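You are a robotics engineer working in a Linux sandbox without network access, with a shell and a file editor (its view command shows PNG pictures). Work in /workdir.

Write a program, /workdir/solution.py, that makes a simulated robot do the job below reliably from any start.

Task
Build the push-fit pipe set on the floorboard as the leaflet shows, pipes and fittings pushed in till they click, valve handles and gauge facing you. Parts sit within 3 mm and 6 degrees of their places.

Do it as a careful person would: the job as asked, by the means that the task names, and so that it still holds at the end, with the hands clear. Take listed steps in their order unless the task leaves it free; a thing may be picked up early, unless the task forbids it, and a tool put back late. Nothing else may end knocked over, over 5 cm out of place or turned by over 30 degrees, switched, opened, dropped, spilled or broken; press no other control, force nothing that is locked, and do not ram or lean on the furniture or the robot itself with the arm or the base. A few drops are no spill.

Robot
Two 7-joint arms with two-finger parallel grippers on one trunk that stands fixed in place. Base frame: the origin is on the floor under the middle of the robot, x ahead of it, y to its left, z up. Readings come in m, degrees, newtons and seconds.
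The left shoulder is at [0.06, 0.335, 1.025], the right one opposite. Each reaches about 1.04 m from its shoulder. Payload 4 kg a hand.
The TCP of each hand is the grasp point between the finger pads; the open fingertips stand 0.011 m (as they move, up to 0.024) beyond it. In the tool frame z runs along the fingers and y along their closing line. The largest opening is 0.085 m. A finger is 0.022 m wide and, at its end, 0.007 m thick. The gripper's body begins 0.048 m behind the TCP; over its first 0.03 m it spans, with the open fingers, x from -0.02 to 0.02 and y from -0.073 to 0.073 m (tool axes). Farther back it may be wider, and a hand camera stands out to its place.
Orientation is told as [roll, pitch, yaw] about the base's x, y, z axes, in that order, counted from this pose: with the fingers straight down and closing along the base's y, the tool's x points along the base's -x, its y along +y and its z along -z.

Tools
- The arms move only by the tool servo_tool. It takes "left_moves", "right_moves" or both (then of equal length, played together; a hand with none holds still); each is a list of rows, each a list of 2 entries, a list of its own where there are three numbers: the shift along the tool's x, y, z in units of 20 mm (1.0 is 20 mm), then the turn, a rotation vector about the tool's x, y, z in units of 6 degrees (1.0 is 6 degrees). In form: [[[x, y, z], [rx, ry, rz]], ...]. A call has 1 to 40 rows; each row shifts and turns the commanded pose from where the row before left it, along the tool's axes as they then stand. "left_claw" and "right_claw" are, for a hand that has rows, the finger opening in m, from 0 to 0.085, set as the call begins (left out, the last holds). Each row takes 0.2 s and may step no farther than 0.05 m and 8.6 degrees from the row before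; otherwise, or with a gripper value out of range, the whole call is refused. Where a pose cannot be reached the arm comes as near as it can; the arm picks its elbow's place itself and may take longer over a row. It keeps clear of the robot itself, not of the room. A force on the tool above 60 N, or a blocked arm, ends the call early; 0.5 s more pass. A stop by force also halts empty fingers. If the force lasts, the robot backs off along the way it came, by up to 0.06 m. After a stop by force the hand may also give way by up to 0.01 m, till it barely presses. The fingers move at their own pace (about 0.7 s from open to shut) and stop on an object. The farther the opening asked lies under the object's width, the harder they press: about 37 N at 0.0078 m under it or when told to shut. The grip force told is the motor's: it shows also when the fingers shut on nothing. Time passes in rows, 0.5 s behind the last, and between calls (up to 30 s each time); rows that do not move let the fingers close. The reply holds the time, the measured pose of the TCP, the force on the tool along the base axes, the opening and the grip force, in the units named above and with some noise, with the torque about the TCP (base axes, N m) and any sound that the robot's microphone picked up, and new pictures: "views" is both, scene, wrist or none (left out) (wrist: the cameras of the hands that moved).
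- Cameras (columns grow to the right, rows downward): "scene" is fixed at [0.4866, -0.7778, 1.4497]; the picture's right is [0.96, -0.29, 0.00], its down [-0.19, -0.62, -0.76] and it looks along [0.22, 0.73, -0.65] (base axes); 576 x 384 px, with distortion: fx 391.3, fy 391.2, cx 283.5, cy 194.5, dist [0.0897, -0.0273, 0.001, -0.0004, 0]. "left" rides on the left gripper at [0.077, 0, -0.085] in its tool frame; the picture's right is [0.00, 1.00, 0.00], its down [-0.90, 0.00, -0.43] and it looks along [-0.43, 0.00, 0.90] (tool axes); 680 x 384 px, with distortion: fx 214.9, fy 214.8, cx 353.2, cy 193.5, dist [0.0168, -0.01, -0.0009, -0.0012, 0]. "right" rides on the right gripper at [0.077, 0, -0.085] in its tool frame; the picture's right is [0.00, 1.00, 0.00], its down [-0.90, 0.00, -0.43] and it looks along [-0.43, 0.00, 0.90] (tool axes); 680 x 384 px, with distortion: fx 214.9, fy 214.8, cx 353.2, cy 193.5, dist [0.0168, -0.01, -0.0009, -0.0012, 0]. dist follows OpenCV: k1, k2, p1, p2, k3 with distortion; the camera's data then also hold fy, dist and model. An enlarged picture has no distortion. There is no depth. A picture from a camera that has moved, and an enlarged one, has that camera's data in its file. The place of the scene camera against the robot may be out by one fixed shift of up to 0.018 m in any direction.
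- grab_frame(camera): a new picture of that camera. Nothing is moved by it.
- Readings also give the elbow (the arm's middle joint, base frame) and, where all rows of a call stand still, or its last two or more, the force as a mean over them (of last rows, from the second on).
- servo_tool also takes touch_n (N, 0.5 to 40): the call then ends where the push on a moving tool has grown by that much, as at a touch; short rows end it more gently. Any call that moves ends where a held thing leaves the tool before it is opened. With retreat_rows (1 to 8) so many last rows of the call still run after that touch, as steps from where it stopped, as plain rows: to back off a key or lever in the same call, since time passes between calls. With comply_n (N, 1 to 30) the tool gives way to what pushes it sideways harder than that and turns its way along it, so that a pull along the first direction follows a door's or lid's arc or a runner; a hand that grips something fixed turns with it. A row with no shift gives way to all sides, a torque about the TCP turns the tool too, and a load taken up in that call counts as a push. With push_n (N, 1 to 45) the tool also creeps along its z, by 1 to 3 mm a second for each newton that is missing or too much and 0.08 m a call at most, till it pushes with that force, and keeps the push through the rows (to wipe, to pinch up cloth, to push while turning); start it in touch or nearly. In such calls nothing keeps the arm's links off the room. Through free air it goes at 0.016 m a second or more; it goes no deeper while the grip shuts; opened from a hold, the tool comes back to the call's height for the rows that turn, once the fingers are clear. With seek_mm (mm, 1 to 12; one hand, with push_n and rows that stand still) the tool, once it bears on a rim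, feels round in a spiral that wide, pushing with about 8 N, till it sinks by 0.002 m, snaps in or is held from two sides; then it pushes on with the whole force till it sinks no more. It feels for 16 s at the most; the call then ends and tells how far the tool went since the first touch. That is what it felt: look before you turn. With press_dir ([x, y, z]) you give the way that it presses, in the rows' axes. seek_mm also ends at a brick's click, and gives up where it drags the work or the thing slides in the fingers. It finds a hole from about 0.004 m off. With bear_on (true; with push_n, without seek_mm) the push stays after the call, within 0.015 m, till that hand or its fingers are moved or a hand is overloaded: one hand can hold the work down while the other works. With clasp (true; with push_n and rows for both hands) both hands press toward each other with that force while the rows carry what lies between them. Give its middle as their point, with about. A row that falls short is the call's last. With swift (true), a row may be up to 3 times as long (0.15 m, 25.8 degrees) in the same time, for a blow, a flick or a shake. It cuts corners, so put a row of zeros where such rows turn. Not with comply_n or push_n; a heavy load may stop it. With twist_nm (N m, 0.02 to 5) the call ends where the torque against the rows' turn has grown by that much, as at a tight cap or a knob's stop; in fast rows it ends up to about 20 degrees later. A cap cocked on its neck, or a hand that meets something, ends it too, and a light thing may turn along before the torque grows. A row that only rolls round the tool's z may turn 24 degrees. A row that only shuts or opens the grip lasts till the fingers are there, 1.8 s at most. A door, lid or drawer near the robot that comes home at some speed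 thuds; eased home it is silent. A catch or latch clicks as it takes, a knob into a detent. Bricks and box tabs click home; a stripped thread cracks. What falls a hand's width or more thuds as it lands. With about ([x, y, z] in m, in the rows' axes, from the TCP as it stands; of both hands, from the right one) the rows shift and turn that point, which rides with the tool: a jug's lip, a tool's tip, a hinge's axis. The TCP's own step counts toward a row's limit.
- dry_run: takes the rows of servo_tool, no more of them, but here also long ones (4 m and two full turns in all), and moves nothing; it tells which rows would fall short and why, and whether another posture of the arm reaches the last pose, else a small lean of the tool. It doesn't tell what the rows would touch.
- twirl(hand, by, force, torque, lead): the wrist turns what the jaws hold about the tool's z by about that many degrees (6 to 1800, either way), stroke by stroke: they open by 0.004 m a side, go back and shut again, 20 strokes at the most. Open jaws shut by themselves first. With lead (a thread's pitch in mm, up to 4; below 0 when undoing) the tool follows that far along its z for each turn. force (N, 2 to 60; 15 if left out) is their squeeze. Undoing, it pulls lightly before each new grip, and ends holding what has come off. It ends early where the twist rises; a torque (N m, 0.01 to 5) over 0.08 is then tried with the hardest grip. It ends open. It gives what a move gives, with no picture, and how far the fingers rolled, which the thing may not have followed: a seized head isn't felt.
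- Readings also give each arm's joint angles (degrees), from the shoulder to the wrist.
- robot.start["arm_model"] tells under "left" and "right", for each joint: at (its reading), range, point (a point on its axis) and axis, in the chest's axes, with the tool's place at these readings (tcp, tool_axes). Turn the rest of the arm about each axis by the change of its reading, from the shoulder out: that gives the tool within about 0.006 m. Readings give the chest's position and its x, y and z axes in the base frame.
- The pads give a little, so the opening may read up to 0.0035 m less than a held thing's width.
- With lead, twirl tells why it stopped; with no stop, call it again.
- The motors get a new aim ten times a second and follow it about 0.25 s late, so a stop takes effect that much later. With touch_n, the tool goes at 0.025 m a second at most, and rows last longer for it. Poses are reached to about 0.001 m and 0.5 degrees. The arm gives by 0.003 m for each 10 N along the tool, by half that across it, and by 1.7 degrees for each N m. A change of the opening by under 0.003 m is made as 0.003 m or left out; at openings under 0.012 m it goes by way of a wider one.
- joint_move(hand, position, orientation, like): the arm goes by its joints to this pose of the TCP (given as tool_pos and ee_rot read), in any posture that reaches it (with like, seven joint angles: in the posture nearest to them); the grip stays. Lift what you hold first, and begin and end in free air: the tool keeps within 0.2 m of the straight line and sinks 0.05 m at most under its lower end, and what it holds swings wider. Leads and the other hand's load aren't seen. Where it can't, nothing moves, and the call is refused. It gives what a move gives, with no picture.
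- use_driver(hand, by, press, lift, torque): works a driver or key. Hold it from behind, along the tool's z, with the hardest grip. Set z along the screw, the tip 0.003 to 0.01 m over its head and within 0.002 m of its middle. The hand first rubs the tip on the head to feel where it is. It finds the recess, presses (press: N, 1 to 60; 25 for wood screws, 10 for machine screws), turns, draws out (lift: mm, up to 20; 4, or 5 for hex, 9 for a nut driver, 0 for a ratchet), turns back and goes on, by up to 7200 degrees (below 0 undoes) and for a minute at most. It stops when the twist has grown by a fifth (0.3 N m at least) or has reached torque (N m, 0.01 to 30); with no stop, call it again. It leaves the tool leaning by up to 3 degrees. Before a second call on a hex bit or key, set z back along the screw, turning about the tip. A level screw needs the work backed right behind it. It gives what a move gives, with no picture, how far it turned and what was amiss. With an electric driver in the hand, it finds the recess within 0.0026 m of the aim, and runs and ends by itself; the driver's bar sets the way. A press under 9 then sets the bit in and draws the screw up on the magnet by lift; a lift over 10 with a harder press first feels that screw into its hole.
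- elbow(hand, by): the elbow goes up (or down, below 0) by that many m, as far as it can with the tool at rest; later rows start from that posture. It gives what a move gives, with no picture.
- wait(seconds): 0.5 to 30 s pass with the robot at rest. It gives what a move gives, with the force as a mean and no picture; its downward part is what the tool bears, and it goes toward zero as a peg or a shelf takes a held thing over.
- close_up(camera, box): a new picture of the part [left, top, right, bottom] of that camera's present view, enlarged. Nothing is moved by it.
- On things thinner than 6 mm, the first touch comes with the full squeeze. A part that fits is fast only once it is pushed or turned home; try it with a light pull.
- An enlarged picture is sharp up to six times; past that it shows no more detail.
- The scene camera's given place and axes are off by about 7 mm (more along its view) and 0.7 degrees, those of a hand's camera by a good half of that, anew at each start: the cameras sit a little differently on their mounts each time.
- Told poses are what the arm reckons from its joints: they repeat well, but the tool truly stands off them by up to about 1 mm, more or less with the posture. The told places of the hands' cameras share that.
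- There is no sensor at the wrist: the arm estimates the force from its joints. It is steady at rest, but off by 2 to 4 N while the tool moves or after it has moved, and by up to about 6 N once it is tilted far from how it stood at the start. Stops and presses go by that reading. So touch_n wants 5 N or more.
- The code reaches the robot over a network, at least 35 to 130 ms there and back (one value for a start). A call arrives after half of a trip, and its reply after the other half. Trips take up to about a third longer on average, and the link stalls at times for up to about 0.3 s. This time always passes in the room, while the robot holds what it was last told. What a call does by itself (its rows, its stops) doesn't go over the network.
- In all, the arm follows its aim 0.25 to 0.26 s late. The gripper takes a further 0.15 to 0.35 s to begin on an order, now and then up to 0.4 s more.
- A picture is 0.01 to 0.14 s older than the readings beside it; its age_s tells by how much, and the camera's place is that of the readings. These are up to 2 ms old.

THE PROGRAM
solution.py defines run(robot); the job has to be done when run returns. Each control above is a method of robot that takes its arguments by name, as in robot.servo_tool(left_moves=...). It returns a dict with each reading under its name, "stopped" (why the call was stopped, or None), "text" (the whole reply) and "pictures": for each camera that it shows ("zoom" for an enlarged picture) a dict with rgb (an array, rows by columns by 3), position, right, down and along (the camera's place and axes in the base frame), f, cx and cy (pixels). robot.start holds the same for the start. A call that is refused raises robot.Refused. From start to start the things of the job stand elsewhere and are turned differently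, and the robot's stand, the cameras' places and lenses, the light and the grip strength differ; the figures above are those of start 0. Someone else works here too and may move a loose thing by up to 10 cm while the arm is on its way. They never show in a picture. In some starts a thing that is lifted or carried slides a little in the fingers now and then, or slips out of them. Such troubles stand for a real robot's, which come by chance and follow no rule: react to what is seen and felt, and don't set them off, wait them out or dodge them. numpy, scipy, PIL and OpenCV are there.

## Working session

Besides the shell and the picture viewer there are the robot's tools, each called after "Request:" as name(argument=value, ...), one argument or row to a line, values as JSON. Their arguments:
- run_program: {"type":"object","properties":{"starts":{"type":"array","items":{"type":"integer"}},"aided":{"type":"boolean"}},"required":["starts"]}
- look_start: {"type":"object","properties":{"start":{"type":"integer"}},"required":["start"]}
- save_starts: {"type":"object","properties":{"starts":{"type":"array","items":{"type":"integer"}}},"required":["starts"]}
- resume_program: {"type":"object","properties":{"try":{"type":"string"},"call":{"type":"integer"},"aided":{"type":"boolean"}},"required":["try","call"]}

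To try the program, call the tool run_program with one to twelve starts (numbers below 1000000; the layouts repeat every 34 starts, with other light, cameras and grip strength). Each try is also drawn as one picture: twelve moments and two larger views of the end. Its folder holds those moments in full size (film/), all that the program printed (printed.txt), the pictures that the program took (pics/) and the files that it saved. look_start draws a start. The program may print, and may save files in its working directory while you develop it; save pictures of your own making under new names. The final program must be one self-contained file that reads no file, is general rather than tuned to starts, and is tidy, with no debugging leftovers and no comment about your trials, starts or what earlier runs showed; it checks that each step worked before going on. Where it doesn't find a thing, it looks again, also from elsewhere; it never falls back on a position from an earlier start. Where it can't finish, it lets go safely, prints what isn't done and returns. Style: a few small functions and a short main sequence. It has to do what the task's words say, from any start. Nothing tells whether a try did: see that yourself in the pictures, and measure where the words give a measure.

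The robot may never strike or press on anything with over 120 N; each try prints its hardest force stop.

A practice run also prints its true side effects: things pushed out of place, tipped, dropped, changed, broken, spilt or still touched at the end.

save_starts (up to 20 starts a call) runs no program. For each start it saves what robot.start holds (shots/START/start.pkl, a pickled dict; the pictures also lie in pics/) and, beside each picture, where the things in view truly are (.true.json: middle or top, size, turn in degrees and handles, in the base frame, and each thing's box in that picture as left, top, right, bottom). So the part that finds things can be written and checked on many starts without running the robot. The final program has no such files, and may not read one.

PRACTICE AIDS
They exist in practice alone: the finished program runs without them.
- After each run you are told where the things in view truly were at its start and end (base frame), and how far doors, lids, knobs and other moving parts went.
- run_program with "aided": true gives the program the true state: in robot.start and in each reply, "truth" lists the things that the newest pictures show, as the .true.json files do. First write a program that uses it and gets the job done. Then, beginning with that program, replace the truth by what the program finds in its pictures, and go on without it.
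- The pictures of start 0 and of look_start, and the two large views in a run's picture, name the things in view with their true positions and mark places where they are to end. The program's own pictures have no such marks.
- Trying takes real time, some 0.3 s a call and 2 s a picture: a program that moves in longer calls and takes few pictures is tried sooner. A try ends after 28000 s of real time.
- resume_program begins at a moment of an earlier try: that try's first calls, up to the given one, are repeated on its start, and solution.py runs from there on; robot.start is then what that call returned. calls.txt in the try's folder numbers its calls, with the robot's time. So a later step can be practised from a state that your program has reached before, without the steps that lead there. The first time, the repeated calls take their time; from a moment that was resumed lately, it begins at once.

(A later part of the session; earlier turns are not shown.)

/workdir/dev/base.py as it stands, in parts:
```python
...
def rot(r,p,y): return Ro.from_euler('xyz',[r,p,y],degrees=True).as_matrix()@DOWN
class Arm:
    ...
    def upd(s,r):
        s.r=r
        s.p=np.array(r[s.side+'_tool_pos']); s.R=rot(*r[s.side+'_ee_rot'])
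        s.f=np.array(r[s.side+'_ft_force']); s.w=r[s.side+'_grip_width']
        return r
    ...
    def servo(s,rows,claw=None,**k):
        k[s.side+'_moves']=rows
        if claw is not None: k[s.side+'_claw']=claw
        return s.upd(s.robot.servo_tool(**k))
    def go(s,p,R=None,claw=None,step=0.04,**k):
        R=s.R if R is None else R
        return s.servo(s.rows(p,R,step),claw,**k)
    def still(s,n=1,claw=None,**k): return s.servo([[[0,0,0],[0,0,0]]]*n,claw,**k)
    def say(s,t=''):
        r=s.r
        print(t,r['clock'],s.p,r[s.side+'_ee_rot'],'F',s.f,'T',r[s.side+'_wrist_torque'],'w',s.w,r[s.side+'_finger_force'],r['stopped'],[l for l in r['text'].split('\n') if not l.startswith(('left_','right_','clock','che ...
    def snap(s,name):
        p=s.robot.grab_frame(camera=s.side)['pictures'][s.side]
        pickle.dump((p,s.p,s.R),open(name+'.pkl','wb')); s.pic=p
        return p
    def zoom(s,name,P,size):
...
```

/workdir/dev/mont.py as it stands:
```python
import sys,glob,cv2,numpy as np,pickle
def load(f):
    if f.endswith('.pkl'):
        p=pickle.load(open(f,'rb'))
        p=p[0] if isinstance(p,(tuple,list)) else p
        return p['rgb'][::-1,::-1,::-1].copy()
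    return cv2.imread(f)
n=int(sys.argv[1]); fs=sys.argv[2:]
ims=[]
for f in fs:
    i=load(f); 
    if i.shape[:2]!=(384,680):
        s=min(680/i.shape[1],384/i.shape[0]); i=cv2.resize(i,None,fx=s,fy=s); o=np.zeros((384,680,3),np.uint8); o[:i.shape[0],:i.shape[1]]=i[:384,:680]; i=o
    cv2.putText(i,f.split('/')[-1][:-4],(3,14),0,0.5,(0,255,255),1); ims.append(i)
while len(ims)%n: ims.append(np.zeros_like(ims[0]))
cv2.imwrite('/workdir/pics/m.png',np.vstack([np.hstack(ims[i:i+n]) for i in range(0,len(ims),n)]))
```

View /workdir/pics/m.png

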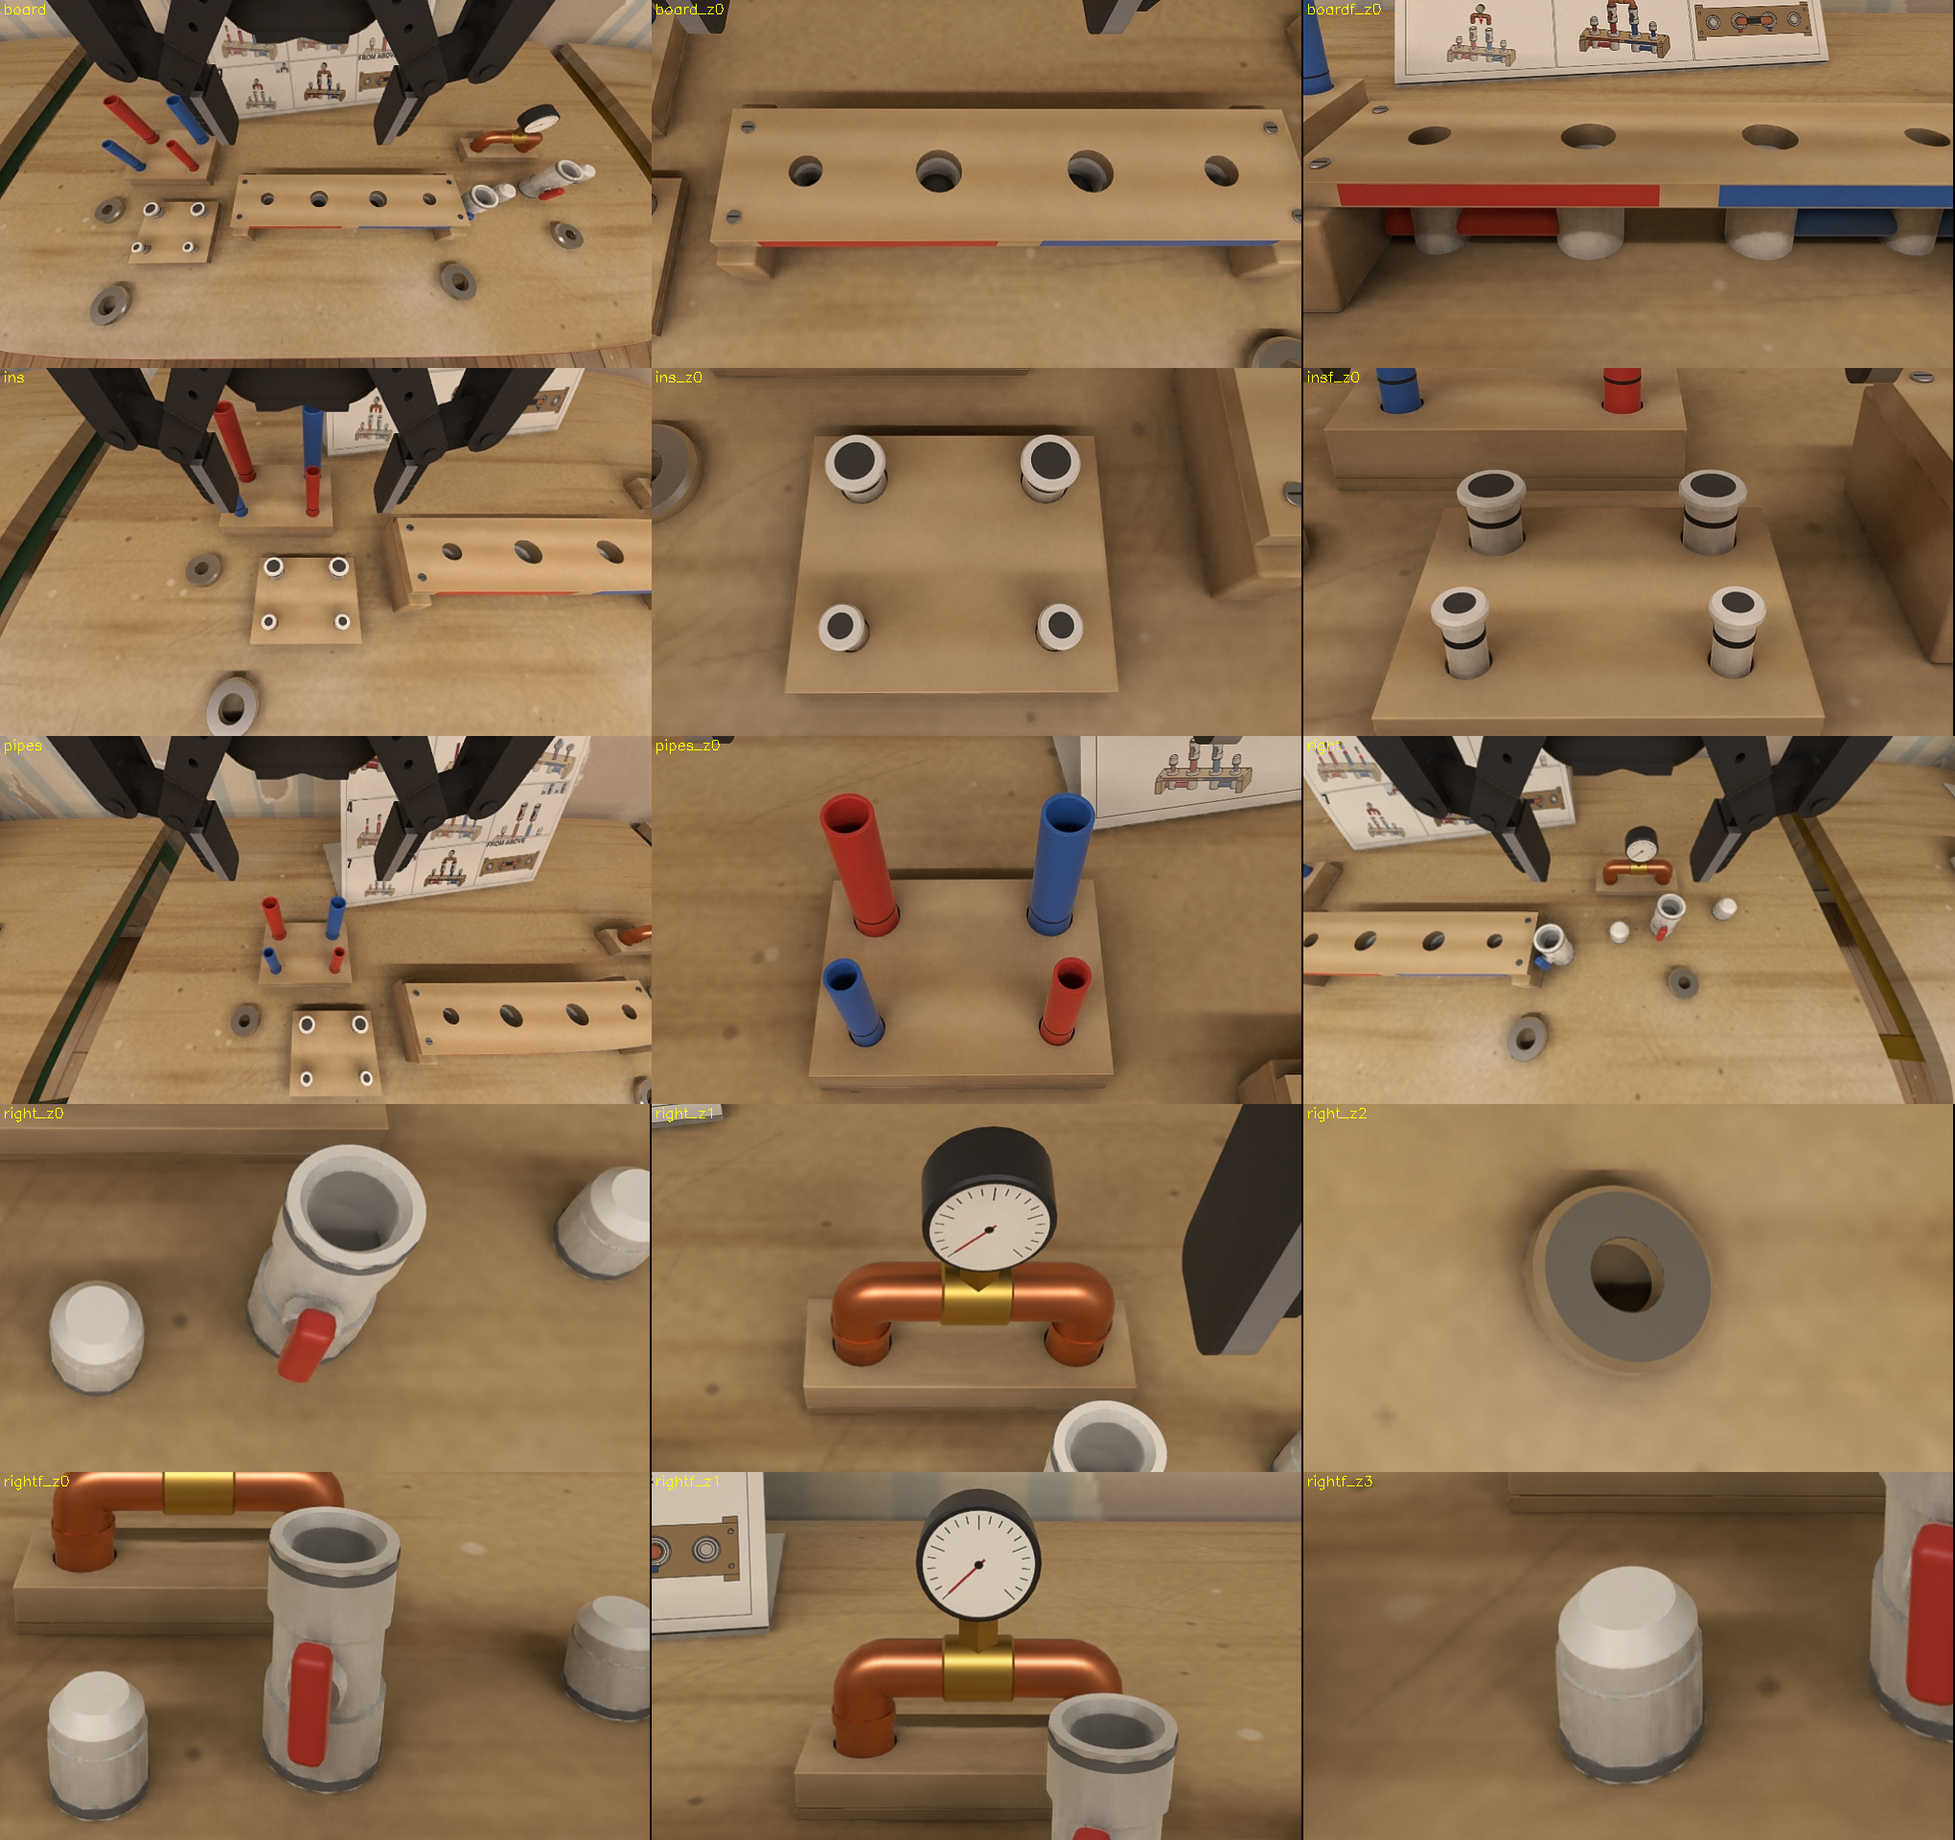

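```bash
cd /workdir; cat > dev/m1.py <<'EOF'
import pickle,numpy as np,cv2,glob
from scipy.optimize import least_squares
from scipy.spatial.transform import Rotation as Ro
np.set_printoptions(precision=4,suppress=True,linewidth=150)
d='runs/006_start0/'
for f in sorted(glob.glob(d+'*.pkl')):
    p,tp,R=pickle.load(open(f,'rb'))
    C=np.array([p['right'],p['down'],p['along']]).T
    print(f[len(d):],R.T@(p['position']-tp),Ro.from_matrix(R.T@C).as_euler('xyz',degrees=True),p['f'],p['cx'],p['cy'])
def load(n): return pickle.load(open(d+n+'.pkl','rb'))[0]
def proj(p,P,e):
    C=np.array([p['right'],p['down'],p['along']]).T
    q=(np.atleast_2d(P)-p['position'])@C
    q=Ro.from_rotvec(e[3:]).apply(q)+e[:3]
    return q[:,:2]/q[:,2:]*p['f']+[p['cx'],p['cy']]
obs=[]
for n in ['ins_z0','insf_z0']:
    p=load(n); g=p['rgb'].astype(int)
    m=((g.max(2)<85)&(g.max(2)-g.min(2)<18)).astype(np.uint8)
    m=cv2.morphologyEx(m,cv2.MORPH_OPEN,np.ones((11,11)))
    k,l,st,c=cv2.connectedComponentsWithStats(m)
    for P in [[0.642,0.197,0.776],[0.642,0.267,0.776],[0.698,0.197,0.776],[0.698,0.267,0.776]]:
        u=proj(p,P,np.zeros(6))[0]; i=np.argmin(np.linalg.norm(c[1:]-u,axis=1))+1
        obs.append((p,P,c[i])); print(n,u,c[i])
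r=least_squares(lambda e:np.concatenate([proj(p,P,e)[0]-u for p,P,u in obs]+[e[:3]/0.003*.5,e[3:]/0.005*.5]),np.zeros(6))
print(r.x,r.fun)
e=r.x
s=1988/2040
def px(x,y,col,row): return np.array([679-(x/s-680*col),383-(y/s-384*row)])
A=load('board_z0');B=load('boardf_z0')
for a,b in [((819,173),(1453,137)),((954,173),(1615,138)),((1109,173),(1800,138)),((1242,173),(1960,138)),((760,129),(1403,111)),((746,220),(1341,165))]:
    r=least_squares(lambda P:np.r_[proj(A,P,e)[0]-px(*a,1,0),proj(B,P,e)[0]-px(*b,2,0)],[0.7,0,0.8]); print(r.x,r.fun)
EOF
python3 dev/m1.py
```

```text
board.pkl [ 0.0767  0.0001 -0.0849] [-25.3731   0.1339  89.9823] 214.9 353.2 193.5
board_z0.pkl [ 0.0767  0.0002 -0.0851] [-25.3975   0.1232  89.9754] 554.7 394.5 248.6
boardf.pkl [ 0.0755  0.0004 -0.0852] [-25.4105   0.0605  90.0368] 214.9 353.2 193.5
boardf_z0.pkl [ 0.0755  0.0004 -0.0852] [-25.4132   0.0605  90.0367] 513.2 341.9 314.4
ins.pkl [ 0.0763  0.0002 -0.0857] [-25.4249   0.1246  89.9911] 214.9 353.2 193.5
ins_z0.pkl [ 0.0763  0.0002 -0.0856] [-25.4121   0.13    89.9899] 643.6 342.8 335.2
insf.pkl [ 0.0757  0.0002 -0.0852] [-25.4948   0.099   89.9479] 214.9 353.2 193.5
insf_z0.pkl [ 0.0757  0.0002 -0.0852] [-25.5028   0.0964  89.9491] 759.6 345.4 231.0
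pipes.pkl [ 0.0762  0.0005 -0.0858] [-25.4179   0.1576  89.9886] 214.9 353.2 193.5
pipes_z0.pkl [ 0.0762  0.0005 -0.0857] [-25.413    0.1576  89.9886] 701.6 328.7 249.1
right.pkl [ 0.0768  0.0008 -0.0841] [-25.4735   0.0735  89.9505] 214.9 353.2 193.5
right_z0.pkl [ 0.0768  0.0008 -0.0841] [-25.4863   0.0681  89.9517] 1075.3 594.2 212.2
right_z1.pkl [ 0.0768  0.0008 -0.0841] [-25.4863   0.0694  89.9479] 872.9 433.2 -30.7
right_z2.pkl [ 0.0768  0.0008 -0.0842] [-25.4915   0.0694  89.945 ] 1291.9 764.7 607.7
right_z3.pkl [ 0.0768  0.0008 -0.0842] [-25.4914   0.0668  89.9491] 1294.4 355.9 273.5
rightf.pkl [ 0.0773  0.0005 -0.0841] [-25.4223   0.1436  90.0162] 214.9 353.2 193.5
rightf_z0.pkl [ 0.0774  0.0005 -0.0841] [-25.4223   0.1436  90.0162] 889.7 473.9 468.2
rightf_z1.pkl [ 0.0774  0.0005 -0.0841] [-25.4223   0.139   90.0194] 881.8 340.1 272.1
rightf_z2.pkl [ 0.0774  0.0005 -0.0841] [-25.4223   0.141   90.0174] 1085.3 720.1 970.2
rightf_z3.pkl [ 0.0774  0.0005 -0.0841] [-25.4223   0.1436  90.0162] 1296.8 187.5 712.0
ins_z0 [228.2415  96.5934] [250.7055 115.239 ]
ins_z0 [467.3795  96.9575] [481.9359 114.8485]
ins_z0 [240.8912 277.0159] [261.628 287.55 ]
ins_z0 [452.9781 276.9825] [467.3826 287.2209]
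insf_z0 [196.6195 119.275 ] [224.5253 139.1878]
insf_z0 [500.9888 118.8473] [515.9342 138.7449]
insf_z0 [227.6285 251.1912] [250.8745 261.526 ]
insf_z0 [468.2663 250.7694] [483.0844 261.4727]
[0.0029 0.0053 0.007  0.01   0.0132 0.0019] [-0.4592  0.8132 -0.2217  0.9232 -0.6952  0.6155 -0.8906  1.0889 -0.2759 -0.7831  1.4548 -0.6623 -0.2392 -0.8356  0.8006 -0.6189  0.4755  0.8873
  1.1737  0.9968  1.3151  0.1918]
[0.7051 0.0879 0.7972] [-0.9843  0.3363  0.822  -0.0669]
[0.7053 0.0133 0.7969] [-1.0367  0.1654  0.8639 -0.1157]
[ 0.7052 -0.0727  0.7974] [-0.4294 -0.0209  0.357  -0.0693]
[ 0.7053 -0.1472  0.7977] [-0.3692 -0.0842  0.3064 -0.0754]
[0.732  0.1236 0.798 ] [-1.5958  0.6331  1.4251 -0.0935]
[0.678  0.1233 0.7983] [-1.2119  0.5688  0.9409 -0.042 ]
```

```bash
cd /workdir; cat >> dev/base.py <<'EOF'
def lean(t,y=0): return rot(0,t,180+y)
def fine(A,p,R,n=4,v=False):
    p=np.array(p)
    for i in range(n):
        A.go(p,R)
        e=A.p-p; a=np.degrees(Ro.from_matrix(A.R@R.T).as_rotvec())
        if v: print('   err',np.round(e*1000,1),np.round(a,1))
        if np.linalg.norm(e)<0.0004 and np.abs(a).max()<0.3: break
EOF
cat > dev/e2.py <<'EOF'
np.set_printoptions(precision=4,suppress=True,linewidth=150)
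def run(robot):
    L=Arm(robot,'left'); Rr=Arm(robot,'right')
    Rr.upd(robot.joint_move(hand='right',position=[0.55,-0.35,1.0],orientation=[0,25,180])); Rr.say('home'); print(Rr.r['right_joint angles'],Rr.r['right_elbow'])
    L.upd(robot.joint_move(hand='left',position=[0.55,0.3,1.0],orientation=[0,25,180])); L.say('home'); print(L.r['left_joint angles'],L.r['left_elbow'])
    R=lean(25)
    L.go([0.775,0.225,0.9],R,claw=0.04); L.say('a')
    for i in range(3): L.still(2); L.say('still')
    for d in [0.025]*6+[-0.025]*6:
        L.servo([[[0,d,0],[0,0,0]]]); print(d*20,L.p)
    fine(L,[0.775,0.225,0.9],R,v=True)
    L.snap('above'); 
    fine(L,[0.775,0.225,0.86],R,v=True)
    fine(L,[0.773,0.225,0.832],R,v=True); L.say('at')
    L.still(3,claw=0.0); L.say('grip')
    L.snap('grip'); L.zoom('gripz',L.p,0.06)
    L.go(L.p+[0,0,0.065],R); L.say('lift')
    L.snap('lift'); L.zoom('liftz',L.p,0.06)
    print([t for t in L.r.get('truth',[]) if 'thin red' in t['name']])
    L.go([0.7031,0.0879,0.897],R); fine(L,[0.7031,0.0879,0.887],R,v=True)
    L.snap('over'); L.zoom('overz',L.p-[0,0,0.03],0.06)
    r=robot.grab_frame(camera='left'); print([t for t in r.get('truth',[]) if 'thin red' in t['name']])
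    for i in range(22):
        d=L.R.T@np.array([0,0,-0.003])/0.02
        L.servo([[d.tolist(),[0,0,0]]]); L.say('down')
        if abs(L.f[2])>38: break
    L.snap('in')
    L.still(3,claw=0.04); L.say('open')
    L.go(L.p+[0,0,0.08],R)
    r=robot.grab_frame(camera='left'); print([t for t in r.get('truth',[]) if 'thin red' in t['name']])
EOF
cat dev/base.py dev/e2.py > solution.py
```

```text
(no output)
```

Request:
run_program(
  starts=[0],
  aided=true,
)

```text
start 0: the program ran to its end; ended at 74 s after 71 calls; force stops 0; side effects: none; picture: runs/007_start0/film.png
truly, at the start (base frame, m): thin pipe collar middle [0.705, 0.357, 0.745], turned -92.0 degrees; thin pipe insert middle [0.642, 0.267, 0.762], turned -90.0 degrees; wide pipe collar middle [0.597, -0.189, 0.745], turned -73.0 degrees; wide pipe insert middle [0.698, 0.197, 0.762], turned -90.0 degrees; wide pipe collar middle [0.57, 0.299, 0.745], turned -97.0 degrees; wide pipe insert middle [0.698, 0.267, 0.762], turned -90.0 degrees; thin pipe collar middle [0.662, -0.389, 0.745], turned -92.0 degrees; thin pipe insert middle [0.642, 0.197, 0.762], turned -90.0 degrees; thin red pipe middle [0.775, 0.225, 0.79], turned -90.0 degrees; push-fit stop end middle [0.773, -0.465, 0.755], turned -100.0 degrees; wide red pipe middle [0.835, 0.315, 0.802], turned -90.0 degrees; red service valve middle [0.74, -0.365, 0.776], turned -108.0 degrees; wide blue pipe middle [0.835, 0.225, 0.802], turned -90.0 degrees; blue service valve middle [0.698, -0.215, 0.776], turned -123.0 degrees; thin blue pipe middle [0.775, 0.315, 0.79], turned -90.0 degrees; push-fit stop end middle [0.734, -0.302, 0.755], turned -88.0 degrees
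truly, at the end (base frame, m): thin pipe collar middle [0.705, 0.357, 0.745], turned -92.0 degrees; thin pipe insert middle [0.642, 0.267, 0.762], turned -90.0 degrees; wide pipe collar middle [0.597, -0.189, 0.745], turned -73.0 degrees; wide pipe insert middle [0.698, 0.197, 0.762], turned -90.0 degrees; wide pipe collar middle [0.57, 0.299, 0.745], turned -97.0 degrees; wide pipe insert middle [0.698, 0.267, 0.762], turned -90.0 degrees; thin pipe collar middle [0.662, -0.389, 0.745], turned -92.0 degrees; thin pipe insert middle [0.642, 0.197, 0.762], turned -90.0 degrees; thin red pipe middle [0.794, 0.226, 0.801], turned -80.0 degrees; push-fit stop end middle [0.773, -0.465, 0.755], turned -100.0 degrees; wide red pipe middle [0.835, 0.315, 0.802], turned -90.0 degrees; red service valve middle [0.74, -0.365, 0.776], turned -108.0 degrees; wide blue pipe middle [0.835, 0.225, 0.802], turned -90.0 degrees; blue service valve middle [0.698, -0.215, 0.776], turned -123.0 degrees; thin blue pipe middle [0.775, 0.315, 0.79], turned -90.0 degrees; push-fit stop end middle [0.734, -0.302, 0.755], turned -88.0 degrees
out the tool's z of: [240.0, -190.0]"]
down 61.4 [0.7029 0.088  0.8537] [-0.3, 25.0, 179.9] F [ 1.1  1.9 -0.7] T [-0.18, 0.21, 0.12] w 0.0 24.4 None ["left joints allow a turn about the tool's z of: [240.0, -190.0]"]
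down 62.2 [0.703  0.0878 0.8511] [-0.3, 25.0, 179.9] F [ 0.6  1.7 -0.6] T [-0.19, 0.09, 0.11] w 0.0 25.1 None ["left joints allow a turn about the tool's z of: [240.0, -190.0]"]
down 63.0 [0.7031 0.0879 0.8477] [-0.3, 25.0, 179.9] F [ 0.2  2.  -1. ] T [-0.19, -0.07, 0.19] w 0.0 25.2 None ["left joints allow a turn about the tool's z of: [240.0, -190.0]"]
down 63.9 [0.703  0.0879 0.8447] [-0.3, 25.0, 179.9] F [ 1.   1.8 -0.4] T [-0.2, 0.07, 0.2] w 0.0 24.7 None ["left joints allow a turn about the tool's z of: [240.0, -190.0]"]
down 64.7 [0.7029 0.0881 0.8416] [-0.3, 25.0, 179.9] F [ 0.4  1.6 -0.6] T [-0.09, -0.02, 0.14] w 0.0 24.9 None ["left joints allow a turn about the tool's z of: [240.0, -190.0]"]
down 65.5 [0.7023 0.0881 0.839 ] [-0.3, 25.0, 179.9] F [-0.4  1.6 -0.5] T [-0.15, -0.06, 0.16] w 0.0 25.0 None ["left joints allow a turn about the tool's z of: [240.0, -190.0]"]
down 66.3 [0.703  0.0881 0.8361] [-0.3, 25.0, 179.9] F [ 0.8  2.3 -0.2] T [-0.27, 0.02, 0.12] w 0.0 24.8 None ["left joints allow a turn about the tool's z of: [240.0, -190.0]"]
down 67.1 [0.7022 0.0882 0.833 ] [-0.3, 25.0, 179.9] F [ 1.6  1.6 -0.6] T [-0.15, 0.15, 0.17] w 0.0 24.6 None ["left joints allow a turn about the tool's z of: [240.0, -190.0]"]
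down 67.9 [0.7027 0.0884 0.8297] [-0.3, 25.0, 179.9] F [ 1.3  1.6 -0.7] T [-0.28, 0.07, 0.15] w 0.0 25.1 None ["left joints allow a turn about the tool's z of: [240.0, -190.0]"]
down 68.7 [0.7019 0.0886 0.8271] [-0.3, 25.0, 179.9] F [ 1.3  1.3 -0.7] T [-0.08, 0.11, 0.1] w 0.0 24.8 None ["left joints allow a turn about the tool's z of: [240.0, -190.0]"]
down 69.5 [0.7018 0.0883 0.8241] [-0.3, 25.0, 179.9] F [ 1.2  1.1 -0.4] T [-0.1, 0.2, 0.2] w 0.0 24.4 None ["left joints allow a turn about the tool's z of: [240.0, -190.0]"]
down 70.4 [0.7019 0.0881 0.821 ] [-0.3, 25.0, 179.9] F [ 1.1  1.1 -0.3] T [-0.06, 0.08, 0.08] w 0.0 24.5 None ["left joints allow a turn about the tool's z of: [240.0, -190.0]"]
open 73.2 [0.7026 0.0889 0.823 ] [-0.2, 24.9, 180.0] F [-0.4  2.7  2.7] T [-0.16, 0.01, 0.05] w 0.0399 0.0 None ["left joints allow a turn about the tool's z of: [240.0, -190.0]"]
[{'name': 'thin red pipe', 'centre': [0.794, 0.226, 0.801], 'size': [0.015, 0.015, 0.088], 'yaw': -80.0, 'tilt': 30, 'foot_top_z': [0.758, 0.843]}]
```

```bash
cd /workdir; d=runs/007_start0; sed 's/\["left joints.*//' $d/printed.txt | head -48;  python3 dev/mont.py 3 $d/above.pkl $d/grip.pkl $d/gripz.pkl $d/lift.pkl $d/liftz.pkl $d/over.pkl; cat $d/calls.txt | head -40 | tr '\n' ';'
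```

```text
home 7.0 [ 0.5498 -0.35    0.9997] [0.1, 25.0, -179.7] F [-0.9  0.7 -0.3] T [-0.28, 0.0, -0.01] w 0.0852 0.0 None []
[18.7, 12.2, 26.7, 108.6, -13.9, 36.2, 16.1] [0.1491, -0.306, 1.4351]
home 14.1 [0.5505 0.3    1.0007] [-0.1, 24.9, 179.9] F [ 0.2  0.7 -1.3] T [-0.02, -0.15, 0.16] w 0.0852 0.1 None []
[45.7, 15.4, 51.5, 108.7, -21.0, 38.0, 16.1] [0.1469, 0.252, 1.429]
a 16.1 [0.7751 0.2253 0.8998] [0.2, 24.8, -179.8] F [ 0.6  1.2 -0.5] T [-0.2, -0.06, 0.1] w 0.0405 0.0 None 
still 17.1 [0.7746 0.225  0.8993] [0.3, 25.0, -179.8] F [ 0.1  1.2 -1.1] T [-0.17, -0.16, 0.1] w 0.0405 0.1 None 
still 18.2 [0.7746 0.225  0.8993] [0.3, 25.0, -179.8] F [ 0.1  1.  -1.1] T [-0.15, -0.16, 0.11] w 0.0405 0.0 None 
still 19.2 [0.7746 0.2251 0.8993] [0.3, 25.0, -179.8] F [ 0.2  1.1 -1. ] T [-0.16, -0.14, 0.1] w 0.0405 0.1 None 
0.5 [0.7746 0.225  0.8993]
0.5 [0.7743 0.2237 0.8993]
0.5 [0.7743 0.2239 0.8993]
0.5 [0.7749 0.2226 0.8995]
0.5 [0.7749 0.2227 0.8994]
0.5 [0.7745 0.2217 0.8997]
-0.5 [0.775  0.2227 0.8996]
-0.5 [0.775  0.2226 0.8996]
-0.5 [0.7753 0.2237 0.8994]
-0.5 [0.7753 0.2235 0.8994]
-0.5 [0.7744 0.225  0.8996]
-0.5 [0.7744 0.2248 0.8997]
   err [ 0.3  0.6 -0.8] [ 0.3 -0.1  0. ]
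   err [ 0.1 -0.2  0.9] [-0.3 -0.   0.1]
   err [ 0.  -0.4  0. ] [ 0.3 -0.2  0. ]
   err [ 0.1 -0.1 -0.1] [-0.3 -0.   0.1]
   err [-0.4  0.7  0.4] [ 0.4  0.2 -0. ]
   err [ 0.5 -0.3 -0.6] [-0.2  0.3  0. ]
   err [-0.7  0.1  0.5] [-0.3 -0.2 -0. ]
   err [ 0.1 -0.3 -1.1] [ 0.2 -0.3 -0. ]
   err [-0.2  0.3  0.3] [ 0.4  0.2 -0. ]
   err [ 0.7 -0.1  0.5] [-0.3 -0.1 -0. ]
   err [-0.5  0.1  0.8] [-0.3 -0.1 -0. ]
   err [0.  0.1 0. ] [ 0.4  0.2 -0. ]
at 42.0 [0.773  0.2251 0.832 ] [-0.4, 24.8, 179.8] F [-0.1  2.  -1. ] T [-0.23, -0.02, 0.07] w 0.0405 0.0 None 
grip 44.0 [0.7731 0.2251 0.8317] [-0.4, 24.8, 179.8] F [ 0.1  1.7 -0.8] T [-0.21, -0.02, 0.13] w 0.0148 37.4 None 
lift 45.5 [0.7731 0.2256 0.8964] [0.1, 24.8, -179.9] F [-0.9  1.7 -0.6] T [-0.26, -0.25, 0.08] w 0.0 24.8 stopped in row 2 (left hand): the held thing left the tool; the commanded pose is now the measured one 
[{'name': 'thin red pipe', 'centre': [0.794, 0.226, 0.801], 'size': [0.015, 0.015, 0.088], 'yaw': -80.0, 'tilt': 30, 'foot_top_z': [0.758, 0.843]}]
   err [-0.9 -1.   0.3] [ 0.3 -0.   0. ]
   err [ 0.5 -0.4  0.5] [-0.4 -0.4 -0.1]
   err [-0.4  0.3 -0.5] [-0.2  0.1  0. ]
   err [0.7 0.2 0.1] [ 0.3 -0.   0. ]
[{'name': 'thin red pipe', 'centre': [0.794, 0.226, 0.801], 'size': [0.015, 0.015, 0.088], 'yaw': -80.0, 'tilt': 30, 'foot_top_z': [0.758, 0.843]}]
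down 53.1 [0.7036 0.0885 0.8835] [-0.3, 25.0, 179.9] F [ 0.2  0.9 -0.7] T [-0.06, -0.15, 0.18] w 0.0 24.8 None 
down 54.0 [0.7037 0.0882 0.8806] [-0.3, 25.0, 179.9] F [ 0.2  1.6 -1.1] T [-0.22, -0.03, 0.25] w 0.0 25.8 None 
down 54.8 [0.7035 0.0874 0.8778] [-0.3, 25.0, 179.9] F [ 0.4  2.  -1.1] T [-0.28, -0.02, 0.21] w 0.0 25.0 None 
down 55.6 [0.7027 0.0886 0.8743] [-0.4, 25.0, 179.8] F [-0.5  1.4 -0.9] T [-0.13, -0.12, 0.18] w 0.0 25.3 None 
down 56.4 [0.7032 0.0879 0.8718] [-0.3, 25.0, 179.9] F [-0.4  1.3 -0.6] T [-0.19, -0.12, 0.25] w 0.0 24.8 None 
down 57.2 [0.7034 0.0878 0.869 ] [-0.3, 25.0, 179.9] F [-0.2  1.5 -1.5] T [-0.32, -0.18, 0.3] w 0.0 24.7 None 
down 58.2 [0.7032 0.0878 0.8656] [-0.3, 25.0, 179.9] F [ 1.1  0.9 -1.4] T [-0.12, 0.05, 0.32] w 0.0 24.9 None 
1 7.0 s joint_move;2 14.1 s joint_move;3 16.1 s servo_tool;4 17.1 s servo_tool;5 18.2 s servo_tool;6 19.2 s servo_tool;7 20.0 s servo_tool;8 20.8 s servo_tool;9 21.6 s servo_tool;10 22.4 s servo_tool;11 23.2 s servo_tool;12 24.1 s servo_tool;13 24.9 s servo_tool;14 25.7 s servo_tool;15 26.5 s servo_tool;16 27.3 s servo_tool;17 28.1 s servo_tool;18 28.9 s servo_tool;19 29.8 s servo_tool;20 30.6 s servo_tool;21 31.4 s servo_tool;22 32.2 s servo_tool;23 32.3 s grab_frame;24 33.9 s servo_tool;25 35.5 s servo_tool;26 36.3 s servo_tool;27 37.1 s servo_tool;28 38.6 s servo_tool;29 40.3 s servo_tool;30 41.1 s servo_tool;31 42.0 s servo_tool;32 44.0 s servo_tool;33 44.1 s grab_frame;34 44.2 s close_up;35 45.5 s servo_tool;36 45.6 s grab_frame;37 45.8 s close_up;38 47.9 s servo_tool;39 49.5 s servo_tool;40 50.3 s servo_tool;
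```

View /workdir/pics/m.png

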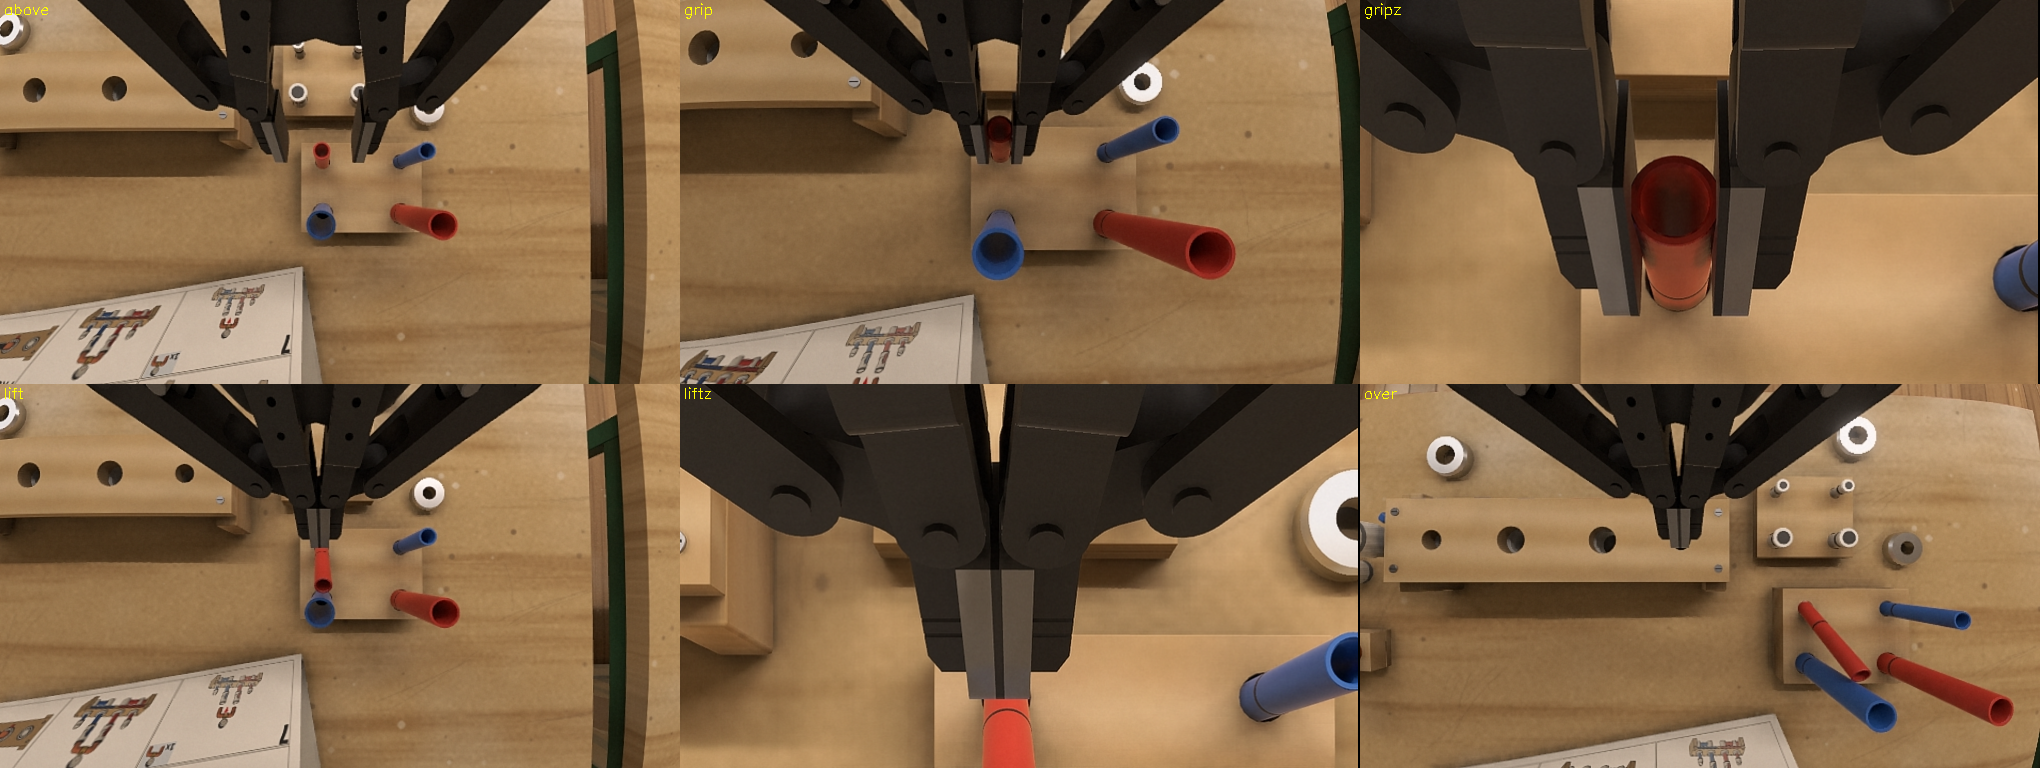

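```bash
cd /workdir; sed -i "s/return p\['rgb'\]\[::-1,::-1,::-1\].copy()/return p['rgb'][:,:,::-1].copy()/" dev/mont.py
sed -i "s/if not l.startswith(('left_','right_','clock','chest'))/if not l.startswith(('left_','right_','left joints','right joints','clock','chest'))/" dev/base.py
cat > dev/e3.py <<'EOF'
np.set_printoptions(precision=4,suppress=True,linewidth=150)
def tr(robot,name,side='left'):
    r=robot.grab_frame(camera=side); return [(t['centre'],t['tilt']) for t in r.get('truth',[]) if name in t['name']]
def run(robot):
    L=Arm(robot,'left')
    L.upd(robot.joint_move(hand='left',position=[0.6,0.35,1.0],orientation=[0,25,180]))
    R=lean(25)
    for name,x,y,top in [('thin red',0.775,0.225,0.834),('thin blue',0.775,0.315,0.834),('wide red',0.835,0.315,0.858),('wide blue',0.835,0.225,0.858)]:
        L.go([x,y,0.92],R,claw=0.04); L.go([x-0.002,y,top-0.008],R)
        L.still(3,claw=0.0); w=L.w; p0=L.p.copy()
        L.go(p0+[0,0,0.065],R,step=0.02); print(name,w,L.w,L.p-p0,L.r['stopped'],tr(robot,name))
        if L.r['stopped']: 
            L.go([x,y,0.92],R,claw=0.04); continue
        L.go(p0+[0,0,0.13],R); L.go(p0+[-0.1,0,0.13],R);L.go(p0+[0,0,0.13],R); L.go(p0+[0,0,0.065],R); print('   ',L.w,L.p-p0,L.r['stopped'],tr(robot,name))
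        L.go(p0+[0,0,0.002],R,touch_n=8); print('   ',L.p-p0,L.r['stopped'])
        L.still(3,claw=0.04); L.go([x,y,0.92],R)
EOF
cat dev/base.py dev/e3.py > solution.py
```

```text
(no output)
```

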